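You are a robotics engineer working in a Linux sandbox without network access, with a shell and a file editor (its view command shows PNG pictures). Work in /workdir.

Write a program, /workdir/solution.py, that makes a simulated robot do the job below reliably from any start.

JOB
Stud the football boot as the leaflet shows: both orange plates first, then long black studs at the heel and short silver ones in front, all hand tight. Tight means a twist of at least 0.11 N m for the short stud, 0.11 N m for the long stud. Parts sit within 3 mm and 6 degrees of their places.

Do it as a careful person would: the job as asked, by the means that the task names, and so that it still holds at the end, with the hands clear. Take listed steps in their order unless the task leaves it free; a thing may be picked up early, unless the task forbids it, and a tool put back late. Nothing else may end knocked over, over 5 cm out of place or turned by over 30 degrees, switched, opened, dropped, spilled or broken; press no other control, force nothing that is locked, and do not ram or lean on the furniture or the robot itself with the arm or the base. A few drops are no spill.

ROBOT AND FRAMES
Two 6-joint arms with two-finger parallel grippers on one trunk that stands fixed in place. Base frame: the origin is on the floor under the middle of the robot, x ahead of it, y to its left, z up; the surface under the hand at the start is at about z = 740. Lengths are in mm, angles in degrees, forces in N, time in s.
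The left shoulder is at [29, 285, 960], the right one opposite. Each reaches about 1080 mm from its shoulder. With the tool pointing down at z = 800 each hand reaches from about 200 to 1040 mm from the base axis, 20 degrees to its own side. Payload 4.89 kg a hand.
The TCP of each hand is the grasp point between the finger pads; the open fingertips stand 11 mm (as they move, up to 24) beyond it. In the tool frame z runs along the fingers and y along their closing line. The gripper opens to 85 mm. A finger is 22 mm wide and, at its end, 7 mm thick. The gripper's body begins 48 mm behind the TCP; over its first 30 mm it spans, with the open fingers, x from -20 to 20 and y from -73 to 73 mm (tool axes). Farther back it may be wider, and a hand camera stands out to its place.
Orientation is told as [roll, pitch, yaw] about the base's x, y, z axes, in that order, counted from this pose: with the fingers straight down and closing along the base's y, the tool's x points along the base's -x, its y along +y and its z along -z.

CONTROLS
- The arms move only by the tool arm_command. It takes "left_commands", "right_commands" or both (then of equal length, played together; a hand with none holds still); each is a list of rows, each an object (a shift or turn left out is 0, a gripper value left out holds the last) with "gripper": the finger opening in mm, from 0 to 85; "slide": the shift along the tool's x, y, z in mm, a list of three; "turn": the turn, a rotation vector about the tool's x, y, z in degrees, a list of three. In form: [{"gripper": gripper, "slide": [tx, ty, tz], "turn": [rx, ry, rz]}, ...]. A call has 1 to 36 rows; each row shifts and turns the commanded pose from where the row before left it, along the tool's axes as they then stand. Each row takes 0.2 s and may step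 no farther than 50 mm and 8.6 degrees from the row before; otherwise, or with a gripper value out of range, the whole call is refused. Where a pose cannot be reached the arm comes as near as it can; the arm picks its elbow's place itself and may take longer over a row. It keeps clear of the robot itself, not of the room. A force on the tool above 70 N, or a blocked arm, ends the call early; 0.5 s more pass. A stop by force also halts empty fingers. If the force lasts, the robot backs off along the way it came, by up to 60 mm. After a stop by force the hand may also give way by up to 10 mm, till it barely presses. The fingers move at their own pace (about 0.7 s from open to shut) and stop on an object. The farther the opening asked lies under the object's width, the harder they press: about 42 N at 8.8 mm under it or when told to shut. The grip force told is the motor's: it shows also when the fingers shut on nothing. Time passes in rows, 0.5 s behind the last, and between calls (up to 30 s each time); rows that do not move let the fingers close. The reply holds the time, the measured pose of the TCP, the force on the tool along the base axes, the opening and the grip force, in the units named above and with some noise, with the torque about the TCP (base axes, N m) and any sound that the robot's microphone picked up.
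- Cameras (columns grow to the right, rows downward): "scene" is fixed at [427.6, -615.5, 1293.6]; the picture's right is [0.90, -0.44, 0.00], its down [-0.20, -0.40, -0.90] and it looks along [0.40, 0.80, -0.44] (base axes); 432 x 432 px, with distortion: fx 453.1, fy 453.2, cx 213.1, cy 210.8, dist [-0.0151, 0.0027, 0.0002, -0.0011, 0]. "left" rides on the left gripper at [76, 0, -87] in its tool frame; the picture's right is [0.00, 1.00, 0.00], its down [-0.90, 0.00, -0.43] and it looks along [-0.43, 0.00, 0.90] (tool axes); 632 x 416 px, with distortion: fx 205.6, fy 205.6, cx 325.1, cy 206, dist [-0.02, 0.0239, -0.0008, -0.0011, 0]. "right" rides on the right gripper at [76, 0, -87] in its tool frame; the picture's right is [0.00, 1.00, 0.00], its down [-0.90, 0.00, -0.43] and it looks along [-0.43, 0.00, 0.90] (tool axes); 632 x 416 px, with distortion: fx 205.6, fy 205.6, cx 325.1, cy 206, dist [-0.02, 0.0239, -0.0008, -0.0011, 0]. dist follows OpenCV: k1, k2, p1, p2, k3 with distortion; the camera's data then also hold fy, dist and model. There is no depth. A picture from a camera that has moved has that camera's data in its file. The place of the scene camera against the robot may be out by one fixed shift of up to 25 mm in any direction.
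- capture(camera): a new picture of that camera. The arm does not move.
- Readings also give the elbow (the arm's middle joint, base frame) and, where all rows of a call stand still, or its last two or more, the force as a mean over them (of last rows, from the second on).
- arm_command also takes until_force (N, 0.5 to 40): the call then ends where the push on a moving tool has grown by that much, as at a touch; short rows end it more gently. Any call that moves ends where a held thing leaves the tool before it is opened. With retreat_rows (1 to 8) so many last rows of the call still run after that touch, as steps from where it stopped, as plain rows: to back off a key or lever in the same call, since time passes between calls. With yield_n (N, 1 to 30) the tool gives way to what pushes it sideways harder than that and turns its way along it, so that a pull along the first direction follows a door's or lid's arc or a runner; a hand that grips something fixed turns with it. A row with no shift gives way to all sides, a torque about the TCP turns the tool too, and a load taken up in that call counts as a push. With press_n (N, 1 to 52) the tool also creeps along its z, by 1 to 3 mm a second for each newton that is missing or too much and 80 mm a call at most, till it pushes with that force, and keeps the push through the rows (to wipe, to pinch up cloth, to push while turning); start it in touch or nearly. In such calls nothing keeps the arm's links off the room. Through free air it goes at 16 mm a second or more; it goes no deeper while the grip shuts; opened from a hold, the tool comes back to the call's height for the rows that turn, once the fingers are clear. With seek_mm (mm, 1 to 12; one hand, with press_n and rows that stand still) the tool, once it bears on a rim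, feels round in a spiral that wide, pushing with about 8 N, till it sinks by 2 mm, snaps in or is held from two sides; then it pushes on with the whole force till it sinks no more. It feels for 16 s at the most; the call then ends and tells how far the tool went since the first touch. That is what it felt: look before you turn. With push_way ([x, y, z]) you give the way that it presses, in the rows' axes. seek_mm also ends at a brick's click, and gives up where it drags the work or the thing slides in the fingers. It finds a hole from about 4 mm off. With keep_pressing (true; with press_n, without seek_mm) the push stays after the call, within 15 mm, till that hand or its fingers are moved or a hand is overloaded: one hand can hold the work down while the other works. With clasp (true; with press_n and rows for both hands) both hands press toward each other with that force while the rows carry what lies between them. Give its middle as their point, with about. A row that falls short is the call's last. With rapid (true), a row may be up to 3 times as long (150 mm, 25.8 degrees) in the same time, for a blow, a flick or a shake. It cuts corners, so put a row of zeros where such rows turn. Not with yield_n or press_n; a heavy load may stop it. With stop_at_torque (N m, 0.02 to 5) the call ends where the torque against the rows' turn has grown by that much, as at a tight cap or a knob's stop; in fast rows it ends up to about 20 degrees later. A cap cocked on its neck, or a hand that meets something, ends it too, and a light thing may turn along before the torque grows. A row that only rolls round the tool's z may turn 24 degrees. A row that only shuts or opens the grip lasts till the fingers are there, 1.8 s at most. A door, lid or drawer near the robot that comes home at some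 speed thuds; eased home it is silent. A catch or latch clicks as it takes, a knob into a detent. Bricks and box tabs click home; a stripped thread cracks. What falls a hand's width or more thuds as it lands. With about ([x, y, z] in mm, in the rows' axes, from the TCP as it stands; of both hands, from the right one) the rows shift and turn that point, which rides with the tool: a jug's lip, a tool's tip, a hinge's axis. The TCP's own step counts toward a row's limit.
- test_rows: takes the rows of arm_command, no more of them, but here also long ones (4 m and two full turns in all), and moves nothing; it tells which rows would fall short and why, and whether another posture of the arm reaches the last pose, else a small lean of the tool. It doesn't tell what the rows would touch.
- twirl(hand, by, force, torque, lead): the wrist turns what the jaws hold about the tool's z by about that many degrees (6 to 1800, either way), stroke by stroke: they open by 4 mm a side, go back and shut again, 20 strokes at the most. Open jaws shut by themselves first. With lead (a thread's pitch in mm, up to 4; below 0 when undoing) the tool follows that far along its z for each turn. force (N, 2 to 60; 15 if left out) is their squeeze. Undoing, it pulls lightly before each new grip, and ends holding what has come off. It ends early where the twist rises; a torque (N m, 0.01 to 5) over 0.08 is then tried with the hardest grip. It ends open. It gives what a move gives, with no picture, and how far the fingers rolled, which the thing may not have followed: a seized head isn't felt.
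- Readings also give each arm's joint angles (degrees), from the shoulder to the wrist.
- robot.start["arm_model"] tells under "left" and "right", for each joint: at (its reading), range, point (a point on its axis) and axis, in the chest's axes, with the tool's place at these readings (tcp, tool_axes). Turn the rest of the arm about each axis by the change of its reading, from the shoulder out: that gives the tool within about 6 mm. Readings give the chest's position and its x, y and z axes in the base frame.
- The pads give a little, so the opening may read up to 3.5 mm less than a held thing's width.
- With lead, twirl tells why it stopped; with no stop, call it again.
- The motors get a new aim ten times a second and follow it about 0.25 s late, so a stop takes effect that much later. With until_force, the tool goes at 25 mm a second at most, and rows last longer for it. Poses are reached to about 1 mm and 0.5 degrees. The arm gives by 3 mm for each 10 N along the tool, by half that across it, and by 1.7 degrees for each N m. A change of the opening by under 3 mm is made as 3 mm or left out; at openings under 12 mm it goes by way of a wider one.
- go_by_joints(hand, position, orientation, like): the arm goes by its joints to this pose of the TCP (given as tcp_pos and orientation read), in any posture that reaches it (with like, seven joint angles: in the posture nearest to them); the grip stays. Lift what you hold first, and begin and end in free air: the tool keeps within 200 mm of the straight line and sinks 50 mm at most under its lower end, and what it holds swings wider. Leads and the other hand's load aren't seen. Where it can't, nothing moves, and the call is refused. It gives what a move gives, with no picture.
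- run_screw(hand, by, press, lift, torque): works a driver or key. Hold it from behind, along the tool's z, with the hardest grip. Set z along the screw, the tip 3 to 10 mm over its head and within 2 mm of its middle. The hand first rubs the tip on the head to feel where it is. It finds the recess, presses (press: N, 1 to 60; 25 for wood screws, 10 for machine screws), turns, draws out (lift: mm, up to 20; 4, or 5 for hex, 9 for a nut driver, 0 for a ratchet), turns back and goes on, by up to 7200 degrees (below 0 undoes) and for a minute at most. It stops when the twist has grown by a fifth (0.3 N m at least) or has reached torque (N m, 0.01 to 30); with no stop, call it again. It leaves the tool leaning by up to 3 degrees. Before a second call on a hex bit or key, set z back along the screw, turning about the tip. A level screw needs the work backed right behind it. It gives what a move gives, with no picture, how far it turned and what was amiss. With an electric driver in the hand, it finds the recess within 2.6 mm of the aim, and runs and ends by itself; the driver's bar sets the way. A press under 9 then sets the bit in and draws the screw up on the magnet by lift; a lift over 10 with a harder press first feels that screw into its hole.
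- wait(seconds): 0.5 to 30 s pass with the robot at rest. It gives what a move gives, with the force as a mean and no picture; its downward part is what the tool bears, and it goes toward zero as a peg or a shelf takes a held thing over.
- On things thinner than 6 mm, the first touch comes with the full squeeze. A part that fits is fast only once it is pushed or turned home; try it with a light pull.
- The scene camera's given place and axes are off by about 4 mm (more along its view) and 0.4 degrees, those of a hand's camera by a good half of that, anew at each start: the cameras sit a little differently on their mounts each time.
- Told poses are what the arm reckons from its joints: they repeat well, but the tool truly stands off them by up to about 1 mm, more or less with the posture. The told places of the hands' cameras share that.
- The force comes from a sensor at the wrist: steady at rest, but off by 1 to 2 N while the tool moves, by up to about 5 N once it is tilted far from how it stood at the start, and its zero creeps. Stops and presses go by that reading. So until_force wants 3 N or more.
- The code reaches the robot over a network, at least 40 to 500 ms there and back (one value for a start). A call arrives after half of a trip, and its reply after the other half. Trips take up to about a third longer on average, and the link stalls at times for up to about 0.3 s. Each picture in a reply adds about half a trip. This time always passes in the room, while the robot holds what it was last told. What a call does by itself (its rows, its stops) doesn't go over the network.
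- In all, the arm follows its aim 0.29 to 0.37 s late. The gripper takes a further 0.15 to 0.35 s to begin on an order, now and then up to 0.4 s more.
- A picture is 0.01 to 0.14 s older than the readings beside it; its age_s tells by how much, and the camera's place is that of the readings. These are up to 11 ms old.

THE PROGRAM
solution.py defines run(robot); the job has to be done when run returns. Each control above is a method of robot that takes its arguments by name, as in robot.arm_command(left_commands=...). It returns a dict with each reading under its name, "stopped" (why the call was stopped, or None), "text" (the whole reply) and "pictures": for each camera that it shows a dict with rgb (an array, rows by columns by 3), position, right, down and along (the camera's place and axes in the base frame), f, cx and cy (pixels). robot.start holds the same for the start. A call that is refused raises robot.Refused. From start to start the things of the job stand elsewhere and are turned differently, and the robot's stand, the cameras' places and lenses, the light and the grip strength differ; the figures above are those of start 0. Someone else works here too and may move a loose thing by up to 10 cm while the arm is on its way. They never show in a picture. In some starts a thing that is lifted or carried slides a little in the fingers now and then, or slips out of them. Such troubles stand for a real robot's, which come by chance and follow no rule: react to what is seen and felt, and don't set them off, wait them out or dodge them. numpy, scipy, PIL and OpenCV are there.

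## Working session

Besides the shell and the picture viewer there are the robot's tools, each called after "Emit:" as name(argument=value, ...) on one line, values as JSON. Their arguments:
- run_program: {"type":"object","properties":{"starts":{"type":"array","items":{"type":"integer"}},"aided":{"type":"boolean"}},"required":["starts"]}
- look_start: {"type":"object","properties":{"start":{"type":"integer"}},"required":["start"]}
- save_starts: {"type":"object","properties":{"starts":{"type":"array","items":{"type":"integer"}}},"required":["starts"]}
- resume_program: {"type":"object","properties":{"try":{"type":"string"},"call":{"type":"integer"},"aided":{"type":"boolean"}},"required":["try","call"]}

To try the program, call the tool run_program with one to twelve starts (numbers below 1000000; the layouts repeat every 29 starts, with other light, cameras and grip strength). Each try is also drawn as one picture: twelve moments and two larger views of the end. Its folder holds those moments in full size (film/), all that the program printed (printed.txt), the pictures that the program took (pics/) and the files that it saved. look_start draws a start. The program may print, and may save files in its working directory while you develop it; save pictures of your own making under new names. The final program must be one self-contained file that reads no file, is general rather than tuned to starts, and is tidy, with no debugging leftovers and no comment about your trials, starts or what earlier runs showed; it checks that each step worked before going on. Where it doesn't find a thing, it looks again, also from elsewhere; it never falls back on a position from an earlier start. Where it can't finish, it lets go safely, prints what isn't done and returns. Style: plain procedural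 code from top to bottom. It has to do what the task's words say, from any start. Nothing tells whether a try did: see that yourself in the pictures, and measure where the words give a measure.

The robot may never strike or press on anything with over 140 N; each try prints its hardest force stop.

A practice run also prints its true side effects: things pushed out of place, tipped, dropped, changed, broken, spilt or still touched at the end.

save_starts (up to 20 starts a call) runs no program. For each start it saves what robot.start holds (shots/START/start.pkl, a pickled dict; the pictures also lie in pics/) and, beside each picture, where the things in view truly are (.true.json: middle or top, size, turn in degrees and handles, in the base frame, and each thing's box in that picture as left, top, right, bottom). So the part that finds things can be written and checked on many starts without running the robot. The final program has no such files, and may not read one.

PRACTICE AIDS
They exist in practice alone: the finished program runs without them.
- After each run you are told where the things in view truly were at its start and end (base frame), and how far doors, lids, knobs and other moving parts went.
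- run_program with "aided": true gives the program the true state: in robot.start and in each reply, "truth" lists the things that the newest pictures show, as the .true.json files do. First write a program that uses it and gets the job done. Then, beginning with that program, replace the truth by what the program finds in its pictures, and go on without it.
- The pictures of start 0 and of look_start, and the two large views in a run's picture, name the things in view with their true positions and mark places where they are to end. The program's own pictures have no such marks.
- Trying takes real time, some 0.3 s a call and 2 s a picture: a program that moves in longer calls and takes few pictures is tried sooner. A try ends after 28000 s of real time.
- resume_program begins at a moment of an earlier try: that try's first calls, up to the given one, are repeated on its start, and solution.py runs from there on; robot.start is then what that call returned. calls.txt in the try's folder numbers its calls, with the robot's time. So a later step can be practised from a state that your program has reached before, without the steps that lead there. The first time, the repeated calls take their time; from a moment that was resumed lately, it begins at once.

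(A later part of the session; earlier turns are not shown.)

```bash
cd /workdir && cat src/60_handling* && cat src/90_run*
```

```text
# ---------------------------------------------------------------- taking and putting down
# A hold tells which hand has which part: the part's origin in the tool frame, the hand's
# lean less the part's, and whether the part points the opposite way to the hand.

def hold_of(hand, name, pose, part):
    reverse = abs(wrap(part[3] - pose[3])) > 90
    return {"hand": hand, "name": name, "reverse": reverse,
            "offset": ((part[:3] - pose[:3]) @ axes_of(pose)) * [1, 0, 1],
            "angle": wrap(pose[4] - (flipped(part) if reverse else part)[4])}


def held_pose(hold):
    """Where the held part is now."""
    pose = measured_pose(hold["hand"])
    part = shifted(pose, measured_axes(hold["hand"]) @ hold["offset"]) - [0, 0, 0, 0, hold["angle"]]
    return flipped(part) if hold["reverse"] else part


def carrying(hold, part):
    """The hand's pose at which the held part has this pose."""
    part = flipped(part) if hold["reverse"] else part
    yaw = wrap(part[3], ahead_at(hold["hand"], part))
    return holding(part[:3], yaw, wrap(part[4] + hold["angle"]), hold["offset"])


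def pad_offset(name, across, *placings):
    """Where a point of a part lies in the tool frame when the pads reach as far over it as they may.
    Each placing is the hand's lean and the point's height above the lowest that a finger may come."""
    beyond = [(11 * abs(np.sin(lean)) - across * np.sin(lean) - height) / np.cos(lean)
              for lean, height in ((np.radians(lean), height) for lean, height in placings)]
    return np.array([across, 0, fingertip(WIDTH[name]) + max(-5.0, *beyond)])


def grips(hand, name):
    return abs(reading(hand, "finger_gap") - WIDTH[name]) < 5.5


def refit(view, name, part, partly_hidden):
    """A resting part's pose, measured afresh near where it should be, or None if it is not there."""
    if name in PLATES:
        pose, quality = locate_plate(view, name, part, 3.5)
        log("   refit", name, r1(pose - part, 2), r1(quality, 2))
        return pose if quality > 0.11 else None
    score, pose = fit_stud([view], name, stud_middle(name, part), part[4:], 4.5, 0, part[3:4])[0]
    log("   refit", name, r1(pose - part), r1(score), partly_hidden)
    if score > 20:
        return pose
    return part if partly_hidden and score > 8 else None


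def take(hold, part, squeezed, way, cloud):
    """Come along the way, see that the part is still there, and grip it.
    The part's second pose is the one that the closing fingers will turn it to."""
    hand, name = hold["hand"], hold["name"]
    STATE["failed"][hand].append(carrying(hold, squeezed))
    travel(hand, way, OPENING[name])
    view = look(hand)
    seen = refit(view, name, part, not in_sight(view["position"], part[:3], cloud))
    if seen is None or distance(seen, part) > 7:
        raise Trouble("it is no longer where it was seen")
    seen = squeezed + seen - part
    pose = carrying(hold, np.append(seen[:4], squeezed[4]))
    forward = axes_of(pose)[:, 2]
    move(hand, shifted(pose, -16 * forward), step=10)
    if feel(hand, 16 * forward):
        if np.linalg.norm(aim(hand) - pose) > 7:
            raise Trouble("the fingers met something on their way to it")
        move(hand, shifted(aim(hand), (fingertip(OPENING[name]) - fingertip(WIDTH[name]) - 0.5) * forward))
    play(hand, [0.0])
    if not grips(hand, name):
        raise Trouble("the fingers missed it")
    STATE["failed"][hand].pop()
    STATE["hold"] = hold_of(hand, name, measured_pose(hand), seen)


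def lift(hand):
    move(hand, shifted(aim(hand), 10 * UP), step=5)


def let_go(hand, opening):
    play(hand, [opening])
    STATE["hold"] = None
    take_measured_as_aim(hand)


def free_places(view):
    """Places on the bare table that a view shows and both hands reach, the handiest first."""
    red = blur(view["rgb"][..., 0], 1.0)
    plain = np.abs(np.log((red + 6) / (cv2.medianBlur(red.clip(0, 255).astype(np.uint8), 41) + 6.0))) < 0.33
    bare, points = from_above(view, (sum(tints(view)) < 0.2) * plain * past_boot(view), TABLE, 3.0)
    bare[:, 0] = 0
    room = 3.0 * cv2.distanceTransform((bare > 0.5).astype(np.uint8), cv2.DIST_L2, 5)
    places = [point for point in points[::8, ::8][room[::8, ::8] > 62]
              if all(distance(point, stud) > 62 for stud in STATE["studs"])
              and all(reachable(hand, np.append(point + 30 * UP, [ahead_at(hand, point), 0]), 15) for hand in HANDS)]
    return sorted(places, key=lambda place: distance(place, on_boot(OPEN_TABLE)[0]))[:25]


def staging_tilt(angle):
    """The most upright tilt at which a stud held at this angle can be put down, and the hand's lean for it."""
    for rest in (STANDING, LEANING, LYING, HEAD_DOWN):
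        tilt = -rest if angle > 0 else rest
        lean = np.clip(wrap(tilt + angle), -40, 32)
        if abs(wrap(tilt + angle) - lean) <= {STANDING: 0, LEANING: 8, LYING: 30, HEAD_DOWN: 90}[rest]:
            return rest, lean


def way_to_rest(hold):
    """How to put a held part down: the hand's lean, the height of the part's origin, and the hand's turns
    from its arm's heading, the best first. An upside-down plate is stood on its rear edge to tip over along
    the table if the hand can turn that far, and otherwise laid so that a hand can come in low from the side."""
    name, angle, turns = hold["name"], hold["angle"], (0, 30, -30, 90, -90, 160, -160)
    if name == "forefoot upside down":
        turns = (90, -90, 60, -60, 120, -120)
        if angle < -35 and not hold["reverse"]:
            return angle + TIPPING_TURN, SIDE_GRIP + 44, turns + (30, -30)
        return angle, RIB_HEIGHT, turns
    if name in PLATES:
        return angle, 0.0, turns
    rest, lean = staging_tilt(angle)
    return lean, rest_height(name, rest), turns if lean >= angle else turns[::-1]


def table_views(hand):
    """The last overview, and after that a new picture of the open table."""
    yield STATE["overview"]
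    middle = on_boot(OPEN_TABLE)[0]
    travel(hand, [aloft(hand, np.append(middle, [ahead_at(hand, middle), 0]))])
    yield look(hand)


def set_down():
    """Put the held part on a free place of the table, from where either hand can take it.
    Where the fingers reach lower than the part, it is let go when they touch."""
    hold = STATE["hold"]
    hand, opening = hold["hand"], OPENING[hold["name"]]
    lean, height, turns = way_to_rest(hold)
    for view in table_views(hand):
        for gap, place in itertools.product((8, 20), free_places(view)):
            cloud = surroundings([view], place)
            for turn in turns:
                pose = holding(place + (height + gap) * UP, ahead_at(hand, place) + turn, lean, hold["offset"])
                way = is_clear(hand, pose, opening, cloud) and way_in(hand, shifted(pose, 10 * UP), opening, cloud)
                if way:
                    travel(hand, [within_reach(hand, shifted(way[0], height * UP)), *way, shifted(pose, 10 * UP)])
                    feel(hand, -(gap + 18) * UP)
                    let_go(hand, opening)
                    STATE["last_seen"] = place
                    rise(hand)
                    return
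    raise Trouble("there is no free place to put it down")


def draw_out(rim, tops, cloud):
    """Set the shut fingertips on a part that no hand can grip, and draw it some way toward the open table.
    The part is given by points of its rim, and by the points of its top that may be pressed."""
    obstacles = KDTree(cloud[(cloud[:, 2] > rim[:, 2].min()) & (cloud[:, 2] < BOARD + 70), :2])

    def cost(shift):
        passed = np.vstack([rim + share * shift for share in (0.3, 0.6, 1.0)])
        return 200 * (obstacles.query(passed[:, :2])[0] < 7).mean() + distance(tops[0] + shift, on_boot(OPEN_TABLE)[0])

    for shift, lean, top, hand, turn in itertools.product(sorted(circle(45, 16), key=cost)[:4], DRAWING_LEANS, tops,
                                                          HANDS, sorted(range(-160, 161, 20), key=abs)):
        tip = np.array([11 * np.sign(lean), 0, fingertip(0)])
        pose = holding(top - shift / 9, ahead_at(hand, top) + turn, lean, tip)
        lane = between(pose, shifted(pose, shift), 15, 8)
        way = all(is_clear(hand, passed, 0, cloud) for passed in lane) and way_in(hand, shifted(pose, 6 * UP), 0, cloud)
        if way:
            log("   draw", hand, r1(pose), r1(shift))
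            STATE["failed"][hand].append(pose)
            travel(hand, way + [shifted(pose, 6 * UP)], 0)
            if feel(hand, -18 * UP):
                feel(hand, -3 * UP, 20.0)
                feel(hand, shift - UP, 20.0)
            STATE["last_seen"] = top + shift
            return
    raise Trouble("neither hand can get at it")


def lower_and_release():
    """Put down what is held: on a free place, or else right below. If it is gone, note where."""
    hand, name = STATE["hold"]["hand"], STATE["hold"]["name"]
    for put_down in (set_down, lambda: feel(hand, (TABLE - aim(hand)[2]) * UP)):
        play(hand, [0.0])
        if STATE["hold"] and reading(hand, "finger_gap") > 3:
            try:
                put_down()
                break
            except Trouble:
                take_measured_as_aim(hand)
    if STATE["hold"]:
        STATE["last_seen"] = aim(hand)[:3]
        let_go(hand, OPENING[name])


def withdraw():
    """After trouble: free the fingers and lift both hands clear."""
    if STATE["hold"]:
        lower_and_release()
    for hand in HANDS:
        if reading(hand, "grasp_force") > 5:
            let_go(hand, min(85.0, reading(hand, "finger_gap") + 7))
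        if aim(hand)[2] < TRAVEL - 2:
            rise(hand)


# ---------------------------------------------------------------- the job

def begin(robot):
    STATE.clear()
    STATE.update(robot=robot, reply=robot.start, aim={}, aim_axes={}, mount={}, boots={}, hold=None,
                 way_out={hand: [] for hand in HANDS}, done=[], turned={}, studs=[], no_stud=[],
                 wall_normals=np.zeros((0, 3)), wall_distances=np.zeros(0),
                 arms={hand: arm_sizes(robot.start, hand) for hand in HANDS})
    for hand in HANDS:
        take_measured_as_aim(hand)
        calibrate_camera(hand, robot.start["pictures"][hand])


def persist(what, step, *arguments):
    """Repeat a step till it tells that it is done, backing off after each trouble.
    It is given up after 18 rounds, or after three whole searches in vain."""
    STATE["failed"], searches = {hand: [] for hand in HANDS}, 0
    for _ in range(18):
        try:
            if step(*arguments):
                return True
        except Trouble as trouble:
            print("%s: %s." % (what, trouble))
            log("TROUBLE", what, trouble)
            searches += isinstance(trouble, Missing)
            try:
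                withdraw()
            except Trouble as trouble:
                print("Backing off: %s." % trouble)
                log("TROUBLE backing off", trouble)
        if searches == 3:
            break
    return False


def do_steps():
    """Fit the plates, and once both are on, the studs."""
    studs_side, plates_side = on_boot(at_height(LOOKOUTS[:2], TABLE))
    for name in PLATE_ORDER:
        STATE["last_seen"] = plates_side
        if not persist("The %s plate" % name, fit_plate_to_boot, name):
            return
        STATE["done"].append(name)
    for number, kind in STUD_ORDER:
        STATE["last_seen"] = studs_side
        if persist("The %s stud for socket %d" % (kind, number + 1), fit_stud_to_boot, number, kind):
            STATE["done"].append(number)


def run(robot):
    begin(robot)
    if persist("The boot", find_boot):
        do_steps()
    for hand in HANDS:
        persist("The %s hand" % hand, lambda: park(hand) or True)
    missing = ["the %s plate" % name for name in PLATE_ORDER if name not in STATE["done"]]
    missing += ["the %s stud in socket %d" % (kind, number + 1)
                for number, kind in STUD_ORDER if number not in STATE["done"]]
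    print("Not done: %s." % ", ".join(missing) if missing else "Both plates are on and all six studs are tight.")
```

```bash
cd /workdir && cat src/10_head* src/20_motion*
```

```text
"""Stud a football boot: forefoot plate, heel plate, four short studs, two long studs.

Lengths are in mm and angles in degrees, in the robot's base frame. A hand's pose is
[x, y, z, yaw, lean]: the TCP, the heading of the hand (its camera is behind it), and
how far the fingers point forward from straight down. The closing line is always level.
"""
import itertools

import cv2
import numpy as np
from scipy.ndimage import map_coordinates
from scipy.spatial import KDTree
from scipy.spatial.transform import Rotation

HANDS = ("left", "right")
UP = np.array([0.0, 0.0, 1.0])
DOWN_AXES = np.diag([-1.0, 1.0, -1.0])

# Heights of the table, of the stand's foot, of the tops of the wooden boards and of the sole.
TABLE, STAND, BOARD, SOLE = 740.0, 752.0, 760.0, 890.0
PLATE_THICKNESS = 5.0
MOUTH = SOLE + PLATE_THICKNESS
TRAVEL = 965.0
HOVER = 28.0
WRIST_RADIUS = 72.0

# The boot in its own frame: x toward the toe, from the middle of the forefoot sockets.
SOCKETS = np.array([[-144, -18], [-144, 22], [-29, -27], [-29, 27], [29, -26], [29, 20]], float)
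# Bolts and the collar of the stand, which shine like studs.
BOLTS = np.array([[-160, -35], [-160, 35], [-20, -35], [-20, 35], [-124, -16]], float)
# Rows of x, the sole's two edges, and the height of the boot's lowest point.
BOOT_SHAPE = np.array([[-187, -6, 8, 812], [-180, -24, 24, 803], [-165, -38, 34, 800],
                       [-140, -46, 37, 800], [-70, -45, 37, 800], [-35, -50, 44, 808],
                       [10, -52, 52, 820], [40, -46, 51, 829], [65, -32, 42, 838],
                       [80, -16, 28, 852], [88, 0, 10, 864]], float)

# Where the table ends on the robot's side of the boot, and where the leaflet stands on the other.
TABLE_FRONT, TABLE_BACK = -300.0, 166.0

# The two walls of the corner in which the boot stands: the heading toward each, and its distance.
WALLS = np.array([[45, 393], [135, 467]], float)

# The open stretch of table before the boot, and places round the boot from which the table is searched.
OPEN_TABLE = np.array([[-60, -170, TABLE]])
LOOKOUTS = np.array([[170, -60], [-310, -60], [-60, -190], [200, 60], [-280, 60], [330, -130], [-60, 20]], float)

# The plates' outlines and holes, about their middles.
FOREFOOT = np.array([[-45, -31.8], [-36.3, -40.5], [32.5, -38.8], [45, -26.5],
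                     [45, 24.5], [35, 34.8], [-36.3, 42.8], [-45, 34]])
HEEL = np.array([[-33, -12], [-18.5, -22], [18.5, -22], [33, -12], [33, 12], [18.5, 22], [-18.5, 22], [-33, 12]])
FOREFOOT_HOLES, HEEL_HOLES = SOCKETS[2:] + [0, 1.5], np.array([[-20, 0], [20, 0]], float)
QUARTER_TURN = np.array([[0, -1], [1, 0]])
RIB_HEIGHT, SIDE_GRIP, TIPPING_TURN = 11.0, 24.0, 105.0

# The plates in each way that they can be gripped, with the fingers closing along y on the origin:
# their shape, the height that the fingertips stay above, and their place and yaws on the boot.
PLATE_ORDER = ("forefoot", "heel")
PLATES = {
    "forefoot": {"outline": FOREFOOT, "holes": FOREFOOT_HOLES, "ledge": 5.8, "place": [0, -1.5], "yaws": [0]},
    "forefoot crosswise": {"outline": FOREFOOT @ QUARTER_TURN, "holes": FOREFOOT_HOLES @ QUARTER_TURN,
                           "ledge": 5.8, "place": [0, -1.5], "yaws": [90]},
    "forefoot upside down": {"outline": FOREFOOT[::-1] * [1, -1] - [SIDE_GRIP, 2],
                             "holes": FOREFOOT_HOLES * [1, -1] - [SIDE_GRIP, 2], "ledge": -8.0},
    "heel": {"outline": HEEL, "holes": HEEL_HOLES, "ledge": 0.0, "place": [-144, 2], "yaws": [90, 270]},
    "heel crosswise": {"outline": HEEL @ QUARTER_TURN, "holes": HEEL_HOLES @ QUARTER_TURN,
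                       "ledge": 0.0, "place": [-144, 2], "yaws": [0, 180]}}
PLATE_LEANS = (0, 8, -8, 16, -16, 24, -24)
DRAWING_LEANS = (0, 15, -15, 30, -30, 40, -45, -56)

# How wide each part is where it is gripped, and how far the fingers open for it.
WIDTH = {"forefoot": 10.0, "forefoot crosswise": 26.0, "forefoot upside down": 76.0,
         "heel": 44.0, "heel crosswise": 66.0, "short": 18.0, "long": 18.0}
OPENING = {"forefoot": 32.0, "forefoot crosswise": 46.0, "forefoot upside down": 85.0,
           "heel": 62.0, "heel crosswise": 82.0, "short": 32.0, "long": 32.0}

# The studs: which go where, their length above the flange's underside, their thread, and the
# ways they can rest, as tilts: standing, leaning on the flange, lying, and head down.
STUD_ORDER = [(2, "short"), (3, "short"), (4, "short"), (5, "short"), (0, "long"), (1, "long")]
STUD_LENGTH = {"short": 15.0, "long": 20.0}
THREAD_LENGTH, THREAD_PITCH, THREAD_TURN = 4.0, 0.8, 1540.0
STANDING, LEANING, LYING, HEAD_DOWN = 0.0, 27.0, 98.0, 180.0
RESTING_TILTS = {"short": (STANDING, LEANING, LYING, 114.0, 149.0, HEAD_DOWN),
                 "long": (STANDING, LEANING, LYING, HEAD_DOWN)}

# Twists in N m: a stud is snug, tight with a margin, or too stiff to go on by pinching.
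SNUG, TIGHT, STIFF = 0.08, 0.13, 0.2
STROKE_OPENING = 23.5

# How hard the fingertips press on a stud's top, in N; leaning ones bear on it with an edge only.
UPRIGHT_PRESS, LEANING_PRESS = 45.0, 51.0

# Sideways offsets to try when a part does not go home at once.
NUDGES = np.array([[0, 0], [1, 0], [-1, 0], [0, 1], [0, -1], [1, 1], [-1, -1], [1, -1], [-1, 1]], float)

# Size and enlargement of the patch of a picture in which a stud is measured.
PATCH, ZOOM = 360, 3

# What the steps share: the robot, its last reply, and what has been seen and done so far.
STATE = {}


class Trouble(Exception):
    """A step did not go as planned; the message says how."""


class Missing(Trouble):
    """A search from every lookout did not find a thing."""


# ---------------------------------------------------------------- geometry

def unit(v):
    return v / np.linalg.norm(v, axis=-1, keepdims=True)


def heading(angle):
    """Level unit vector(s) at this angle from the base's x."""
    angle = np.radians(angle)
    return np.stack([np.cos(angle), np.sin(angle), 0 * angle], -1)


def bearing(v):
    return np.degrees(np.arctan2(v[1], v[0]))


def wrap(angle, middle=0.0):
    return (angle - middle + 180.0) % 360.0 - 180.0 + middle


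def upright(yaw, lean):
    """Unit vector(s) that point up from a thing with this yaw and lean."""
    lean = np.radians(lean)[..., None]
    return np.cos(lean) * UP - np.sin(lean) * heading(yaw)


def placed(points, poses):
    """Points of a thing's own frame in the base frame, for one pose of the thing or many."""
    poses = np.asarray(poses, float)[..., None, :]
    yaw, lean = poses[..., 3], poses[..., 4]
    return (poses[..., :3] + points[..., :1] * upright(yaw, lean - 90)
            + points[..., 1:2] * heading(yaw + 90) + points[..., 2:] * upright(yaw, lean))


def at_height(points, z):
    return np.column_stack([points, np.full(len(points), z)])


def circle(radius, count):
    return radius * heading(np.arange(count) * 360.0 / count)


def axes_of(pose):
    return Rotation.from_euler("yz", [-pose[4], pose[3]], degrees=True).as_matrix() @ DOWN_AXES


def shifted(pose, shift):
    return np.concatenate([pose[:3] + shift, pose[3:]])


def holding(point, yaw, lean, offset):
    """The hand's pose at which a point with this offset in the tool frame lies here."""
    pose = np.append(point, [yaw, lean])
    return shifted(pose, -axes_of(pose) @ offset)


def flipped(pose):
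    """The pose turned by half a turn about its own upright."""
    return pose * [1, 1, 1, 1, -1] + [0, 0, 0, 180, 0]


def distance(a, b):
    """Level distance of two places."""
    return np.hypot(a[0] - b[0], a[1] - b[1])


def climb(score, start, steps, reach=1, halvings=5):
    """Maximise a score that takes many rows of parameters, on ever finer grids."""
    best, steps = np.array(start, float), np.array(steps, float)
    while halvings:
        grid = itertools.product(*[range(-reach, reach + 1) if step else [0] for step in steps])
        tried = best + np.array(list(grid)) * steps
        scores, reach = score(tried), 1
        if scores.max() > scores[len(scores) // 2] + 1e-4:
            best = tried[scores.argmax()]
        else:
            steps, halvings = steps / 2, halvings - 1
    return best, scores.max()


# ---------------------------------------------------------------- the arms

def arm_sizes(start, hand):
    """Shoulder, side offset and link lengths of an arm, from the robot's own model."""
    model = start["arm_model"][hand]
    point, across = np.array(model["point"]), np.array(model["axis"][1])
    links = np.diff(point[[1, 3, 4]], axis=0)
    links -= np.outer(links @ across, across)
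    return {"shoulder": point[0] + start["chest position"],
            "offset": (point[6] - point[0]) @ across,
            "length": np.linalg.norm(links, axis=1).sum(),
            "wrist": np.linalg.norm(point[6] - point[5] - ((point[6] - point[5]) @ model["axis"][6])
                                    * np.array(model["axis"][6])),
            "hand": abs((model["tcp"] - point[5]) @ model["axis"][6])}


def posture(hand, pose):
    """Stretch left in the arm, roll of the last joint, the arm's heading, and its wrist joints."""
    arm, axes = STATE["arms"][hand], axes_of(pose)
    wrist = pose[:3] - arm["hand"] * axes[:, 2]
    away = (wrist - arm["shoulder"])[:2]
    ahead = bearing(away) - np.degrees(np.arcsin(arm["offset"] / max(np.hypot(*away), 200.0)))
    side = heading(ahead + 90)
    outward = unit(np.cross(axes[:, 2], side))
    inner = wrist - arm["wrist"] * outward
    stretch = inner - arm["shoulder"]
    roll = np.degrees(np.arctan2(-axes[:, 1] @ outward, -axes[:, 0] @ outward))
    return {"slack": arm["length"] - np.hypot(stretch @ heading(ahead), stretch[2]),
            "roll": wrap(roll, pose[3] - ahead), "ahead": ahead,
            "joints": np.array([wrist, inner, inner - arm["offset"] * side])}


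def ahead_at(hand, point):
    """The yaw at which the hand points along its arm, above this point."""
    return posture(hand, np.array([point[0], point[1], TRAVEL, 0, 0]))["ahead"]


def reachable(hand, pose, slack=8.0):
    found = posture(hand, pose)
    return found["slack"] >= slack and abs(found["roll"]) <= 168


def wall_gaps(points):
    """How far the nearest of these points is from each wall."""
    return STATE["wall_distances"] - (points @ STATE["wall_normals"].T).max(0)


def within_reach(hand, pose):
    """The pose, drawn in as far as the arm's length and the walls ask."""
    for _ in range(4):
        found = posture(hand, pose)
        pose = shifted(pose, -max(0.0, 7.0 - found["slack"]) * heading(found["ahead"])
                       - np.maximum(0.0, WRIST_RADIUS + 6 - wall_gaps(found["joints"])) @ STATE["wall_normals"])
    return pose


# ---------------------------------------------------------------- moving

def reading(hand, name):
    return np.array(STATE["reply"][hand + "_" + name], float)


def measured_axes(hand):
    return Rotation.from_euler("xyz", reading(hand, "orientation"), degrees=True).as_matrix() @ DOWN_AXES


def aim(hand):
    return STATE["aim"][hand].copy()


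def measured_pose(hand):
    axes, place = measured_axes(hand), reading(hand, "tcp_pos")
    yaw = wrap(bearing(axes[:, 1]) - 90, ahead_at(hand, place))
    return np.append(place, [yaw, np.degrees(np.arctan2(axes[:, 2] @ heading(yaw), -axes[2, 2]))])


def take_measured_as_aim(hand):
    STATE["aim"][hand], STATE["aim_axes"][hand] = measured_pose(hand), measured_axes(hand)


def off_aim(hand):
    """How far the hand is from its aim: the shift in mm, or twice the turn in degrees."""
    turn = Rotation.from_matrix(STATE["aim_axes"][hand].T @ measured_axes(hand)).magnitude()
    return max(np.linalg.norm(reading(hand, "tcp_pos") - aim(hand)[:3]), 2 * np.degrees(turn))


def between(start, end, step, turn):
    """Evenly spaced poses from after start to end."""
    count = max(np.linalg.norm(end[:3] - start[:3]) / step, np.hypot(*(end - start)[3:]) / turn, 1)
    return list(np.linspace(start, end, int(np.ceil(count)) + 1)[1:])


def along(poses, step=45.0, turn=8.0):
    return [pose for start, end in zip(poses, poses[1:]) for pose in between(start, end, step, turn)]


def play(hand, steps, **options):
    """Run steps that are poses or finger openings. Returns why a call was stopped, if one was."""
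    for first in range(0, len(steps), 36):
        poses, axes, rows = [aim(hand)], STATE["aim_axes"][hand], []
        for step in steps[first:first + 36]:
            if np.ndim(step) == 0:
                rows.append({"gripper": float(step)})
                continue
            slide = (step[:3] - poses[-1][:3]) @ axes
            turn = Rotation.from_matrix(axes.T @ axes_of(step)).as_rotvec(degrees=True)
            rows.append({"slide": slide.round(4).tolist(), "turn": turn.round(4).tolist()})
            poses, axes = poses + [step], axes_of(step)
        try:
            STATE["reply"] = STATE["robot"].arm_command(**{hand + "_commands": rows}, **options)
        except STATE["robot"].Refused as refusal:
            raise Trouble("the robot refused a move (%s)" % refusal) from None
        STATE["aim"][hand], STATE["aim_axes"][hand] = poses[-1], axes
        stopped = STATE["reply"]["stopped"]
        if stopped and len(poses) > 1:
            passed = np.array(along(poses, 0.2, 0.2))
            pose = passed[np.linalg.norm(passed - measured_pose(hand), axis=1).argmin()]
            STATE["aim"][hand], STATE["aim_axes"][hand] = pose, axes_of(pose)
        if off_aim(hand) > 20:
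            stopped = stopped or "the arm fell short"
        if off_aim(hand) > 7:
            take_measured_as_aim(hand)
        if aim(hand)[2] > TRAVEL - 2:
            STATE["way_out"][hand] = []
        if stopped:
            return stopped
    return None


def move(hand, *poses, step=45.0, opening=None, **options):
    """Go through free air in straight lines, and come to rest at the last pose."""
    if off_aim(hand) > 1.5:
        take_measured_as_aim(hand)
    first = [] if opening is None else [opening]
    stopped = play(hand, first + along([aim(hand), *poses], step) + [poses[-1]], **options)
    if stopped:
        raise Trouble(stopped)


def arrive(hand, pose):
    """Go a short way to a pose, and correct what the arm missed."""
    move(hand, pose, step=15)
    miss = pose[:3] - reading(hand, "tcp_pos")
    if np.hypot(*miss[:2]) > 0.8:
        play(hand, [shifted(pose, 0.8 * miss)] * 2)
        STATE["aim"][hand] = pose


def feel(hand, shift, force=4.0):
    """Move slowly by this shift; True if something was touched on the way."""
    return bool(play(hand, along([aim(hand), shifted(aim(hand), shift)], 2.0), until_force=force))


def aloft(hand, pose):
    """The pose at a height at which the hand clears everything on the table."""
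    return within_reach(hand, shifted(pose, max(0.0, TRAVEL - pose[2]) * UP))


def travel(hand, way, opening=None):
    """Leave by the way the hand came, cross over and come down along this way.
    Among the things on the table the hand goes slowly, and stops at a touch."""
    make_way_for(hand)
    rise(hand, aloft(hand, way[0]), opening=opening)
    STATE["way_out"][hand] = way[::-1]
    poses = along([aim(hand), *way], 25)
    low = [pose for pose in poses if pose[2] < min(way[-1][2] + 30, BOARD + 80)]
    move(hand, *poses[:len(poses) - len(low)])
    if low:
        move(hand, *low, until_force=12.0)


def rise(hand, *poses, opening=None):
    way = [aim(hand)] + [pose for pose in STATE["way_out"][hand] if pose[2] > aim(hand)[2] + 2]
    way.append(aloft(hand, way[-1]))
    move(hand, *along(way, 25), *[within_reach(hand, pose) for pose in along([way[-1], *poses], 40, 7.9)])
    if opening is not None and abs(reading(hand, "finger_gap") - opening) > 3:
        play(hand, [opening])


def rest_pose(hand):
    return np.append(STATE["arms"][hand]["shoulder"] * [1, 1.3, 1] + [360, 0, 190], [0, 0])


def park(hand):
    if np.linalg.norm(aim(hand) - rest_pose(hand)) > 20:
        rise(hand, rest_pose(hand))


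def make_way_for(hand):
    park(HANDS[hand == "left"])


# ---------------------------------------------------------------- keeping clear

def fingertip(opening):
    """How far the fingertips stand beyond the TCP; they swing on links 57 mm long."""
    return np.sqrt(57.15 ** 2 - (opening / 2 - 5.5) ** 2) - 32.85


def hand_boxes(opening):
    """Boxes (low and high corner) round the hand's half with y > 0, in the tool frame."""
    y, tip = opening / 2, fingertip(opening)
    return np.array([[[-11, y, tip - 38], [11, y + 7, tip]],
                     [[-9, y, tip - 45], [9, y + 12.5, tip - 7]],
                     [[-14, y, tip - 62], [14, y + 34, tip - 42]],
                     [[-20, y - 4, tip - 78], [20, min(y + 45, 73), tip - 62]],
                     [[-20, 0, -88], [20, min(y + 53, 73), -48]],
                     [[-36, 0, -290], [36, 22, -98]],
                     [[-22, 0, -290], [22, 40, -88]],
                     [[-31, 0, -290], [31, 31, -98]],
                     [[-56, 0, -123], [-28, 16, -83]],
                     [[64, 0, -118], [90, 22, -82]],
                     [[40, 0, -125], [101, 22, -98]]], float)


def box_corners(boxes):
    return np.stack([boxes[:, pick, [0, 1, 2]] for pick in itertools.product((0, 1), repeat=3)], 1)


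def clearance(hand, pose, opening, cloud):
    """Distance of the hand and wrist from the table, the walls and a cloud of points.
    The fingers, whose place is known best, are allowed 5 mm closer than the rest."""
    axes, boxes = axes_of(pose), hand_boxes(opening)
    credit = np.where(np.arange(len(boxes)) < 2, 5.0, 0.0)
    local = (cloud - pose[:3]) @ axes
    local[:, 1] = np.abs(local[:, 1])
    local = local[(np.abs(local[:, 0]) < 130) & (local[:, 1] < 105) & (local[:, 2] < 55)]
    outside = np.maximum(np.maximum(boxes[:, :1] - local, local - boxes[:, 1:]), 0)
    to_cloud = np.linalg.norm(outside, axis=2).min(1, initial=99.0)
    corners = box_corners(boxes)
    to_table = (corners @ axes[2]).min(1) + pose[2] - TABLE
    inside = np.where(to_cloud > 0, 1.0, 0.0)
    joints = posture(hand, pose)["joints"]
    to_wrist = min(np.linalg.norm(cloud - joints[:, None], axis=2).min(), joints[:, 2].min() - TABLE,
                   *wall_gaps(joints))
    to_walls = wall_gaps(pose[:3] + np.vstack([*corners, *(corners * [1, -1, 1])]) @ axes.T) - 10
    return min(*(np.minimum(to_cloud, to_table) + credit * inside), to_wrist - WRIST_RADIUS, *to_walls)


def on_boot(points):
    return placed(np.array(points, float), STATE["boot"])


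def boot_points():
    """Points on the boot's surface, in its own frame."""
    points = []
    for x in np.arange(BOOT_SHAPE[0, 0], BOOT_SHAPE[-1, 0] + 1, 5.5):
        near, far, low = (np.interp(x, BOOT_SHAPE[:, 0], BOOT_SHAPE[:, k]) for k in (1, 2, 3))
        for angle in np.radians(np.arange(0, 181, 12)):
            points.append([x, (near + far + (far - near) * np.cos(angle)) / 2,
                           SOLE - 15 - (SOLE - 15 - low) * np.sqrt(abs(np.sin(angle)))])
        points += [[x, y, SOLE] for y in np.linspace(near, far, 9)]
    return points


def stud_cloud(place, length=20.0):
    return place + np.vstack([circle(9.5, 12) + UP, circle(8.7, 12) + 9 * UP, circle(6.5, 8) + length * UP])


def fixed_cloud():
    """Points on the boot with what has been fitted to it, on its stand, and on the leaflet behind it."""
    points = boot_points()
    points += [[x, y, STAND] for x in range(-172, 3, 12) for y in range(-52, 53, 13)]
    points += [p + [-105, 0, z] for p in circle(26, 12) for z in range(755, 805, 12)]
    points += [[x, 170 + 0.8 * z, TABLE + z] for x in range(-270, 200, 20) for z in range(0, 280, 20)]
    for name in PLATE_ORDER:
        if name in STATE["done"]:
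            points += list(placed(plate_edges(name)[0], [*PLATES[name]["place"], MOUTH, PLATES[name]["yaws"][0], 0]))
    if "forefoot" in STATE["done"]:
        points += [[x, y, MOUTH + z] for x in np.linspace(-13, 13, 7) for y in (-6.5, 3.5) for z in (3, 7, 11)]
    for number, kind in STUD_ORDER:
        if number in STATE["done"]:
            points += list(stud_cloud(np.append(SOCKETS[number], MOUTH), STUD_LENGTH[kind]))
    return on_boot(points)


def is_clear(hand, pose, opening, cloud):
    return reachable(hand, pose) and clearance(hand, pose, opening, cloud) >= 5.5


def has_failed(hand, pose):
    """Whether this hand has run into trouble on its way to much the same pose."""
    return any(np.linalg.norm((pose - failed) * [1, 1, 1, 0.6, 1]) < 12 for failed in STATE["failed"][hand])


def way_in(hand, pose, opening, cloud):
    """Poses from aloft down to a little before this pose along which the hand stays clear, or None."""
    if has_failed(hand, pose) or not is_clear(hand, pose, opening, cloud):
        return None
    forward = axes_of(pose)[:, 2]
    for back in (0, 50, 110, 180) if pose[4] else (0,):
        entry = within_reach(hand, shifted(pose, -(HOVER + back) * forward))
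        way = [aloft(hand, entry), entry, within_reach(hand, shifted(pose, -HOVER * forward))]
        if all(clearance(hand, passed, opening, cloud) >= 5.5 for passed in along(way + [pose], 14)):
            return way
    return None
```

```bash
cd /workdir && cat src/30_vision* src/35_plates_seen* src/50_search*
```

```text
# ---------------------------------------------------------------- pictures

def as_view(picture, hand):
    """A hand camera's picture with its corrected place, and the hand's pose."""
    axes = measured_axes(hand)
    return {"rgb": picture["rgb"].astype(np.float32) + 4,
            "position": reading(hand, "tcp_pos") + axes @ STATE["mount"][hand],
            "axes": np.array([picture["right"], picture["down"], picture["along"]]),
            "focal": np.array([picture["f"], picture.get("fy", picture["f"])]),
            "centre": np.array([picture["cx"], picture["cy"]]),
            "dist": np.array(picture.get("dist", np.zeros(5)), float),
            "hand": hand, "tcp": reading(hand, "tcp_pos"), "tool": axes,
            "opening": float(reading(hand, "finger_gap"))}


def look(hand):
    return as_view(STATE["robot"].capture(camera=hand)["pictures"][hand], hand)


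def project(view, points):
    local = (points - view["position"]) @ view["axes"].T
    depth = np.maximum(local[..., 2], 5.0)
    x, y = np.clip(local[..., 0] / depth, -2.5, 2.5), np.clip(local[..., 1] / depth, -2.5, 2.5)
    k1, k2, p1, p2, k3 = view["dist"]
    r = x * x + y * y
    radial = 1 + r * (k1 + r * (k2 + r * k3))
    return np.stack([x * radial + 2 * p1 * x * y + p2 * (r + 2 * x * x),
                     y * radial + p1 * (r + 2 * y * y) + 2 * p2 * x * y], -1) * view["focal"] + view["centre"]


def on_level(view, pixels, z):
    """Where the rays of these pixels meet the height z."""
    matrix = np.vstack([np.column_stack([np.diag(view["focal"]), view["centre"]]), [0, 0, 1]])
    flat = cv2.undistortPoints(np.array(pixels, float).reshape(-1, 1, 2), matrix, view["dist"])[:, 0]
    rays = at_height(flat, 1.0) @ view["axes"]
    return view["position"] + rays * ((z - view["position"][2]) / np.minimum(rays[:, 2:], -0.05))


def sample(image, pixels):
    if image.ndim == 3:
        return np.stack([sample(image[..., k], pixels) for k in range(image.shape[2])], -1)
    return map_coordinates(image, [pixels[..., 1], pixels[..., 0]], order=1, cval=0.0)


def blur(image, sigma):
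    return cv2.GaussianBlur(image, (0, 0), sigma)


def cover(view, mask, points):
    """Clear the mask where the convex hull of the points shows."""
    cv2.fillConvexPoly(mask, cv2.convexHull(project(view, points).round().astype(np.int32)), 0)


def past_hand(view):
    """1 where the camera sees past its own hand."""
    mask = np.ones(view["rgb"].shape[:2], np.float32)
    for corners in box_corners(hand_boxes(view["opening"])[:5]):
        for side in (1, -1):
            cover(view, mask, view["tcp"] + (corners * [1, side, 1]) @ view["tool"].T)
    return cv2.erode(mask, np.ones((3, 3), np.uint8))


def past_boot(view):
    """1 where the camera sees past its own hand and the boot."""
    mask = past_hand(view)
    cover(view, mask, on_boot(boot_points()))
    return cv2.erode(mask, np.ones((5, 5), np.uint8))


def from_above(view, image, z, step, overhang=0):
    """The image laid out over the table at this height, and the points of its cells."""
    across, along_boot = np.meshgrid(np.arange(TABLE_FRONT - overhang, TABLE_BACK, step), np.arange(-560, 500, step))
    points = on_boot(np.column_stack([along_boot.ravel(), across.ravel(), np.full(across.size, z)]))
    points = points.reshape(*across.shape, 3)
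    pixels = project(view, points).astype(np.float32)
    return cv2.remap(image, pixels[..., 0], pixels[..., 1], cv2.INTER_LINEAR), points


def tints(view):
    """How much redder than green, and greener than blue, each pixel is."""
    logs = np.log(blur(view["rgb"], 0.6) + 4)
    return logs[..., 0] - logs[..., 1], logs[..., 1] - logs[..., 2]


def calibrate_camera(hand, picture):
    """Find where the camera sits on the hand, from the pale rims of the open fingers."""
    STATE["mount"][hand] = (picture["position"] - reading(hand, "tcp_pos")) @ measured_axes(hand)
    view = as_view(picture, hand)
    inner, outer = view["opening"] / 2 + 1.7, view["opening"] / 2 + 6.9
    back, front = fingertip(view["opening"]) - 37.2, fingertip(view["opening"]) - 2.7
    edges = [(y, z, out, 0) for z in np.linspace(back + 3, front - 4, 10) for y, out in ((inner, -0.6), (outer, 0.6))]
    edges += [(y, back, 0, -0.6) for y in np.linspace(inner + 1, outer - 1, 6)]
    edges += [(y, front, 0, 1.0) for y in np.linspace(inner + 1, outer - 1, 3)]
    points = np.array([[11, side * y, z] for y, z, _, _ in edges for side in (1, -1)])
    normals = np.array([[0, side * dy, dz] for _, _, dy, dz in edges for side in (1, -1)])
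    light = np.sqrt(blur(view["rgb"].mean(2), 0.6))

    def score(shifts):
        pale, dark = (sample(light, project(view, view["tcp"] + (p - shifts[:, None]) @ view["tool"].T))
                      for p in (points - normals, points + normals))
        return np.clip(pale - dark, -1, 1.5).mean(1)

    STATE["mount"][hand] += climb(score, [0, 0, 0], [1, 1, 1], reach=9)[0]


# ---------------------------------------------------------------- finding the boot

def brass_spots(view):
    """Pixel centres of small yellow spots on a pale ground."""
    rgb = view["rgb"]
    yellow = blur(np.log(rgb[..., 1] / rgb[..., 2]), 0.7)
    ground = cv2.medianBlur(np.clip(rgb, 1, 255).astype(np.uint8), 41).astype(np.float32)
    extra = yellow - np.log(ground[..., 1] / ground[..., 2])
    pale = (ground.min(2) > 0.6 * ground.max(2)) & (ground.min(2) > 70)
    mask = cv2.morphologyEx(((extra > 0.3) & pale).astype(np.uint8), cv2.MORPH_CLOSE, np.ones((3, 3), np.uint8))
    outlines = cv2.findContours(mask, cv2.RETR_EXTERNAL, cv2.CHAIN_APPROX_NONE)[0]
    moments = [cv2.moments(cv2.convexHull(outline)) for outline in outlines]
    return np.array([[m["m10"] / m["m00"], m["m01"] / m["m00"]] for m in moments if 4 < m["m00"] < 900]).reshape(-1, 2)


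def match_pattern(pattern, spots, tolerance):
    """The frame [x, y, 0, yaw] that lays the most points of a flat pattern on spots, and their number."""
    frames = []
    for i, j in itertools.permutations(range(len(spots)), 2):
        for a, b in itertools.combinations(range(len(pattern)), 2):
            seen, known = spots[j, :2] - spots[i, :2], pattern[b] - pattern[a]
            if abs(np.hypot(*seen) - np.hypot(*known)) < tolerance:
                yaw = wrap(bearing(seen) - bearing(known))
                middle = placed(at_height((pattern[[a]] + pattern[[b]]) / 2, 0), [0, 0, 0, yaw, 0])[0]
                frames.append(np.append((spots[i, :2] + spots[j, :2]) / 2 - middle[:2], [0, yaw, 0]))
    if not frames:
        return None, 0
    misses = np.linalg.norm(placed(at_height(pattern, 0), frames)[:, :, None, :2] - spots[:, :2], axis=3).min(2)
    best = np.minimum(misses / tolerance, 1).sum(1).argmin()
    return frames[best], int((misses[best] < tolerance).sum())


def fit_sockets(views, boot):
    """Refine the boot's pose on the outlines of its bare brass sockets, as seen from several sides.
    Also gives what is left of the error in the camera's place, which turns with the hand,
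    and how well the sockets show."""
    rim = circle(1.0, 20)
    middles = at_height(SOCKETS, SOLE + PLATE_THICKNESS / 2)
    blues = [np.log(blur(view["rgb"][..., 2], 0.7)) for view in views]
    shown = [sample(past_hand(view), project(view, placed(middles, boot)[:, None] + 9 * rim)).min(1) for view in views]

    def score(rows):
        total = -0.002 * (rows[:, 5:] ** 2).sum(1)
        for view, blue, weight in zip(views, blues, shown):
            centres = (placed(middles, rows[:, :5]) - (rows[:, 5:] @ view["tool"].T[:2])[:, None])[:, :, None]
            slant = (centres - view["position"]) * [1, 1, 0] / (view["position"][2] - centres[..., 2:])
            outline = centres + 5.3 * rim + 1.6 * slant * np.tanh(4 * (slant * rim).sum(-1, keepdims=True))
            inside, outside = project(view, outline - 0.9 * rim), project(view, outline + 0.9 * rim)
            total += np.tanh(sample(blue, outside) - sample(blue, inside)).mean(2) @ weight / max(np.sum(shown), 6)
        return total

    row = climb(score, np.append(boot, [0, 0]), [1.2, 1.2, 0, 0.6, 0, 0, 0], reach=4, halvings=2)[0]
    row, quality = climb(score, row, [0.5, 0.5, 0.5, 0.25, 0, 0.5, 0.5], halvings=3)
    log("   boot", r1(row, 2), r1(quality, 2), r1(np.sum(shown, 0)))
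    return row[:5] * [1, 1, 0, 1, 0], row[5:], quality


def boot_in(view):
    """The boot's pose, if a view shows its pattern of sockets."""
    pixels = brass_spots(view)
    spots = on_level(view, pixels, SOLE + 3) if len(pixels) else np.zeros((0, 3))
    spots = spots[(spots[:, 0] > 400) & (np.hypot(spots[:, 0], spots[:, 1]) < 1150)]
    pose, count = match_pattern(SOCKETS, spots[:60], 5.0)
    return pose if count >= 5 else None


# ---------------------------------------------------------------- seeing plates
# A plate's pose is that of the middle of its underside.

def plate_edges(name):
    """Points along a plate's outline and holes, and normals that point away from its material."""
    outline, ring = at_height(PLATES[name]["outline"], 0), circle(1.0, 16)
    points = [np.append(hole, 0) + 6.1 * ring for hole in PLATES[name]["holes"]]
    normals = [-ring] * len(points)
    for start, end in zip(outline, np.roll(outline, -1, 0)):
        count = int(np.linalg.norm(end - start) / 3)
        points.append(np.linspace(start, end, count + 2)[1:-1])
        normals.append(np.tile(np.cross(unit(end - start), UP), (count, 1)))
    return np.vstack(points), np.vstack(normals)


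def fit_plate(views, name, pose, steps):
    """Refine a plate's pose on its edges; also gives how well the views confirm them.
    A sixth step lets the plate tip sideways as well."""
    points, normals = plate_edges(name)
    tops = points + PLATE_THICKNESS * UP
    reds = [(view["rgb"][..., 0] - view["rgb"][..., 1]) / blur(view["rgb"][..., 0] + 20, 12) for view in views]

    def score(rows, width):
        poses, tip = rows[:, :5], Rotation.from_euler("x", rows[:, 5:], degrees=True).as_matrix()
        low, high = placed(points @ tip, poses), placed(tops @ tip, poses)
        outward = placed(normals @ tip, poses * [0, 0, 0, 1, 1])
        total, count = 0, 10
        for view, red, weight in zip(views, blurred, weights):
            edges = np.where(((view["position"] - low) * outward).sum(-1, keepdims=True) < 0, high, low)
            pixels = project(view, edges)
            across = width * unit(project(view, edges + 0.1 * outward) - pixels + 1e-9)
            total = total + (sample(red, pixels - across) - sample(red, pixels + across)) @ weight
            count += weight.sum()
        return total / count

    row, steps = np.append(pose, 0), np.append(steps, 0)[:6]
    for width, scale, halvings in ((3.0, 1.0, 2), (1.2, 0.25, 3)):
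        blurred = [blur(red, width / 2) for red in reds]
        weights = [sample(past_hand(view), project(view, placed(tops, row[:5]))) for view in views]
        reach = 2 if scale == 1 and not steps[5] else 1
        row, quality = climb(lambda rows: score(rows, width), row, scale * steps, reach, halvings)
    return row[:5], quality


def locate_plate(view, name, rough, doubt):
    """A resting plate's pose in a view, and how well it shows. It is taken to lie flat on
    the nearest surface where that is within this doubt about its height."""
    pose, quality = fit_plate([view], name, rough, [1.5, 1.5, 2, 2, 4, 4])
    level = min((TABLE, BOARD, SOLE, MOUTH), key=lambda level: abs(level - pose[2]))
    log("   plate", name, r1(rough), r1(pose), r1(quality, 2))
    if abs(pose[2] - level) < doubt and abs(pose[4]) < 2 * doubt:
        pose = fit_plate([view], name, np.append(pose[:2], [level, pose[3], 0]), [1.5, 1.5, 0, 2, 0, 4])[0]
    return pose, quality


def shows_rib(view, plate):
    """Whether the light and shade of its rib show in the middle of the forefoot plate."""
    points = placed(lattice(20, 1.0) + (PLATE_THICKNESS + RIB_HEIGHT / 2) * UP, plate)
    light = np.log(sample(blur(view["rgb"].sum(2), 0.7), project(view, points)) + 1).reshape(41, 41)
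    return (blur(light, 1) - blur(light, 4))[4:-4, 7:-7].std() > 0.016


def plate_spots(view, name):
    """For each level, the pose in which the plate's shape best fits the orange in a view; the best comes first."""
    step, spots = 2.0, []
    orange = np.clip((tints(view)[0] - 0.34) / 0.22, 0, 1)
    for level in (BOARD, TABLE, SOLE):
        visible = past_hand(view) if level == SOLE else past_boot(view)
        image, points = from_above(view, orange * visible, level + PLATE_THICKNESS, step, 70)
        fits = []
        for yaw in range(0, 360 // len(PLATES[name]["yaws"]), 10):
            outline = placed(at_height(PLATES[name]["outline"], 0), [0, 0, 0, yaw, 0])[:, 1::-1] / step + 34
            inside = cv2.fillConvexPoly(np.zeros((69, 69), np.float32), outline.round().astype(np.int32), 1)
            outside = cv2.dilate(inside, np.ones((3, 3), np.uint8), iterations=4) - inside
            inside -= cv2.erode(inside, np.ones((3, 3), np.uint8), iterations=4)
            match = cv2.filter2D(image, -1, inside / inside.sum() - outside / outside.sum())
            place = points[np.unravel_index(match.argmax(), match.shape)]
            fits.append((match.max(), np.append(place[:2], [level, STATE["boot"][3] + yaw, 0])))
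        spots.append(max(fits, key=lambda fit: fit[0]))
    return [pose for match, pose in sorted(spots, key=lambda spot: -spot[0]) if match > 0.55]


# ---------------------------------------------------------------- searching

def look_from(hand, pose):
    travel(hand, [within_reach(hand, pose)], 85)
    return look(hand)


def note_boot(boot):
    normals = heading(boot[3] + WALLS[:, 0])
    STATE.update(boot=boot, wall_normals=normals, wall_distances=WALLS[:, 1] + normals @ boot[:3])


def find_boot():
    for hand, y, z in (("left", 200, 1080), ("right", -100, 1080), ("left", 380, 1060), ("right", 60, 1040),
                       ("left", 60, 1040), ("right", -300, 1060)):
        boot = boot_in(look_from(hand, np.array([700, y, z, 0, 15.0])))
        if boot is not None:
            note_boot(boot)
            for hand in HANDS:
                measure_boot(hand)
            return True
    raise Missing("no picture shows the boot's sockets")


def measure_boot(hand):
    """Measure the boot as this hand sees it."""
    middle = on_boot([[-57, 0, 945]])[0]
    views = [look_from(hand, np.append(middle + 35 * heading(yaw), [yaw, 0]))
             for yaw in ahead_at(hand, middle) + np.array([135, 45, -45, -135])]
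    boot, camera_shift, quality = fit_sockets(views, STATE["boot"])
    if quality < 0.2:
        raise Trouble("its sockets do not show from near by")
    note_boot(boot)
    STATE["boots"][hand] = boot
    STATE["mount"][hand][:2] += camera_shift


def overviews():
    """Pictures of the table from one lookout after another, the nearest to where the part was last seen first."""
    places, near = on_boot(at_height(LOOKOUTS, 1000)), STATE["last_seen"]
    choices = itertools.product(range(len(places)), (0, 150, -150))
    for index, turn in sorted(choices, key=lambda choice: distance(places[choice[0]], near) + abs(choice[1])):
        hand = "left" if LOOKOUTS[index, 0] < -100 else "right"
        STATE["overview"] = look_from(hand, np.append(places[index], [ahead_at(hand, places[index]) + turn, 0]))
        yield STATE["overview"]


def find_plate(name):
    """A plate's pose, wherever it lies."""
    for view in overviews():
        for rough in plate_spots(view, name):
            pose, quality = locate_plate(view, name, rough, 9)
            if quality > 0.12 and TABLE <= pose[2] < MOUTH + 15:
                STATE["last_seen"] = pose[:3]
                return pose * [1, 1, 1, 1, 0]
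    raise Missing("no picture shows the %s plate" % name)


def in_sight(eye, point, cloud):
    ray = unit(eye - point)
    depth = (cloud - point) @ ray
    aside = np.linalg.norm(cloud - point - depth[:, None] * ray, axis=1)
    return not ((depth > 12) & (depth < np.linalg.norm(eye - point)) & (aside < np.minimum(depth / 3, 14))).any()


def close_views(hand, point, cloud):
    """Two pictures of a point from near by and from directions well apart."""
    views, ahead = [], ahead_at(hand, point)
    for back, lean, turn in itertools.product((60, 95, 150, 240), (0, -15, 15, 30, -35),
                                              (0, 60, -60, 105, -105, 150, -150)):
        pose = holding(point, ahead + turn, lean, np.array([0, 0, back]))
        eye = pose[:3] + axes_of(pose) @ STATE["mount"][hand]
        apart = all(unit(eye - point) @ unit(view["position"] - point) < 0.85 for view in views)
        way = apart and in_sight(eye, point, cloud) and way_in(hand, pose, 50, cloud)
        if way:
            STATE["failed"][hand].append(pose)
            travel(hand, way + [pose], 50)
            STATE["failed"][hand].pop()
            views.append(look(hand))
        if len(views) == 2:
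            break
    return views


def rest_height(kind, tilt):
    """How high the middle of a resting stud's flange is above the ground."""
    length, tilt = STUD_LENGTH[kind], np.radians(tilt)
    profile = np.array([[-THREAD_LENGTH, 2.5], [0.2, 9.8], [9.5, 8.7], [length - 0.9, 6.5], [length, 5.0]])
    return (profile @ [-np.cos(tilt), np.sin(tilt)]).max()


def surroundings(views, place):
    """Points on everything near a place that a hand could run into."""
    boards = np.append(place[:2], BOARD) + lattice(110, 2.0)
    wood = cv2.morphologyEx(is_wood(views, boards).reshape(111, 111).astype(np.uint8), cv2.MORPH_OPEN, np.ones((3, 3)))
    wood = cv2.dilate(wood, cv2.getStructuringElement(cv2.MORPH_ELLIPSE, (5, 5)))
    inner = cv2.erode(wood, np.ones((3, 3)))
    inner[::3, ::3] = 0
    studs = [stud_cloud(middle - 8 * UP) for middle in STATE["studs"] if distance(middle, place) > 16]
    return np.vstack([fixed_cloud(), boards[(wood > inner).ravel()], *studs])


def inspect_stud(overview, kind, middle):
    """From close views: the stud's pose, the height of the ground under it and what surrounds it."""
    STATE["studs"] = [other for other in STATE["studs"] if distance(other, middle) > 10]
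    views = close_views(overview["hand"], middle, surroundings([overview], middle))
    if not views:
        return None
    heights = (SOLE + 12,) if middle[2] > SOLE else (TABLE + 11, BOARD + 9)
    fits = [fit for z in heights for fit in fit_stud(views, kind, on_level(overview, project(overview, middle), z)[0],
                                                     RESTING_TILTS[kind], 9, 7.5)]
    score, stud = max(fits, key=lambda fit: fit[0])
    log("   stud", kind, r1(middle), r1(stud), [(int(p[4]), round(float(s), 1)) for s, p in fits], len(views))
    if score < 24 or stud_kind(views, stud_middle(kind, stud)) != kind:
        return None
    if any(np.linalg.norm(stud[:3] - socket_of(overview["hand"], number)) < 10 for number in STATE["turned"]):
        return None
    height = rest_height(kind, stud[4])
    rests = [(ground, ground + height) for ground in (TABLE, STAND, BOARD, SOLE, MOUTH)]
    if stud[4] == STANDING:
        rests = [(BOARD, BOARD)] + [rest for rest in rests if abs(rest[1] - BOARD) > 5 or stud[2] < BOARD - 3]
    ground, z = min(rests, key=lambda rest: abs(rest[1] - stud[2]))
    if abs(z - stud[2]) > 4 and stud[2] > TABLE + height:
        ground, z = stud[2] - height, stud[2]
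    middle = stud_middle(kind, shifted(stud, (z - stud[2]) * UP))
    stud = fit_stud(views, kind, middle, stud[4:], 4.5, 0, stud[3] + np.arange(-10, 11, 10))[0][1]
    return stud, ground, surroundings(views + [overview], stud)


def find_stud(kind):
    """The first loose stud of this kind that close views confirm."""
    for view in overviews():
        spots = stud_spots(view, SOLE) + stud_spots(view, BOARD)
        log("   spots", [(round(float(s)), k[0], r1(m, 0)) for s, k, m in spots])
        for _, seen_kind, middle in spots:
            if seen_kind == kind and all(np.linalg.norm(middle - place) > 12 for place in STATE["no_stud"]):
                STATE["studs"] = [other for score, _, other in spots if score > 27]
                found = inspect_stud(view, kind, middle)
                if found:
                    return found
                STATE["no_stud"].append(middle)
    STATE["no_stud"] = []
    raise Missing("no picture shows a loose %s stud" % kind)
```

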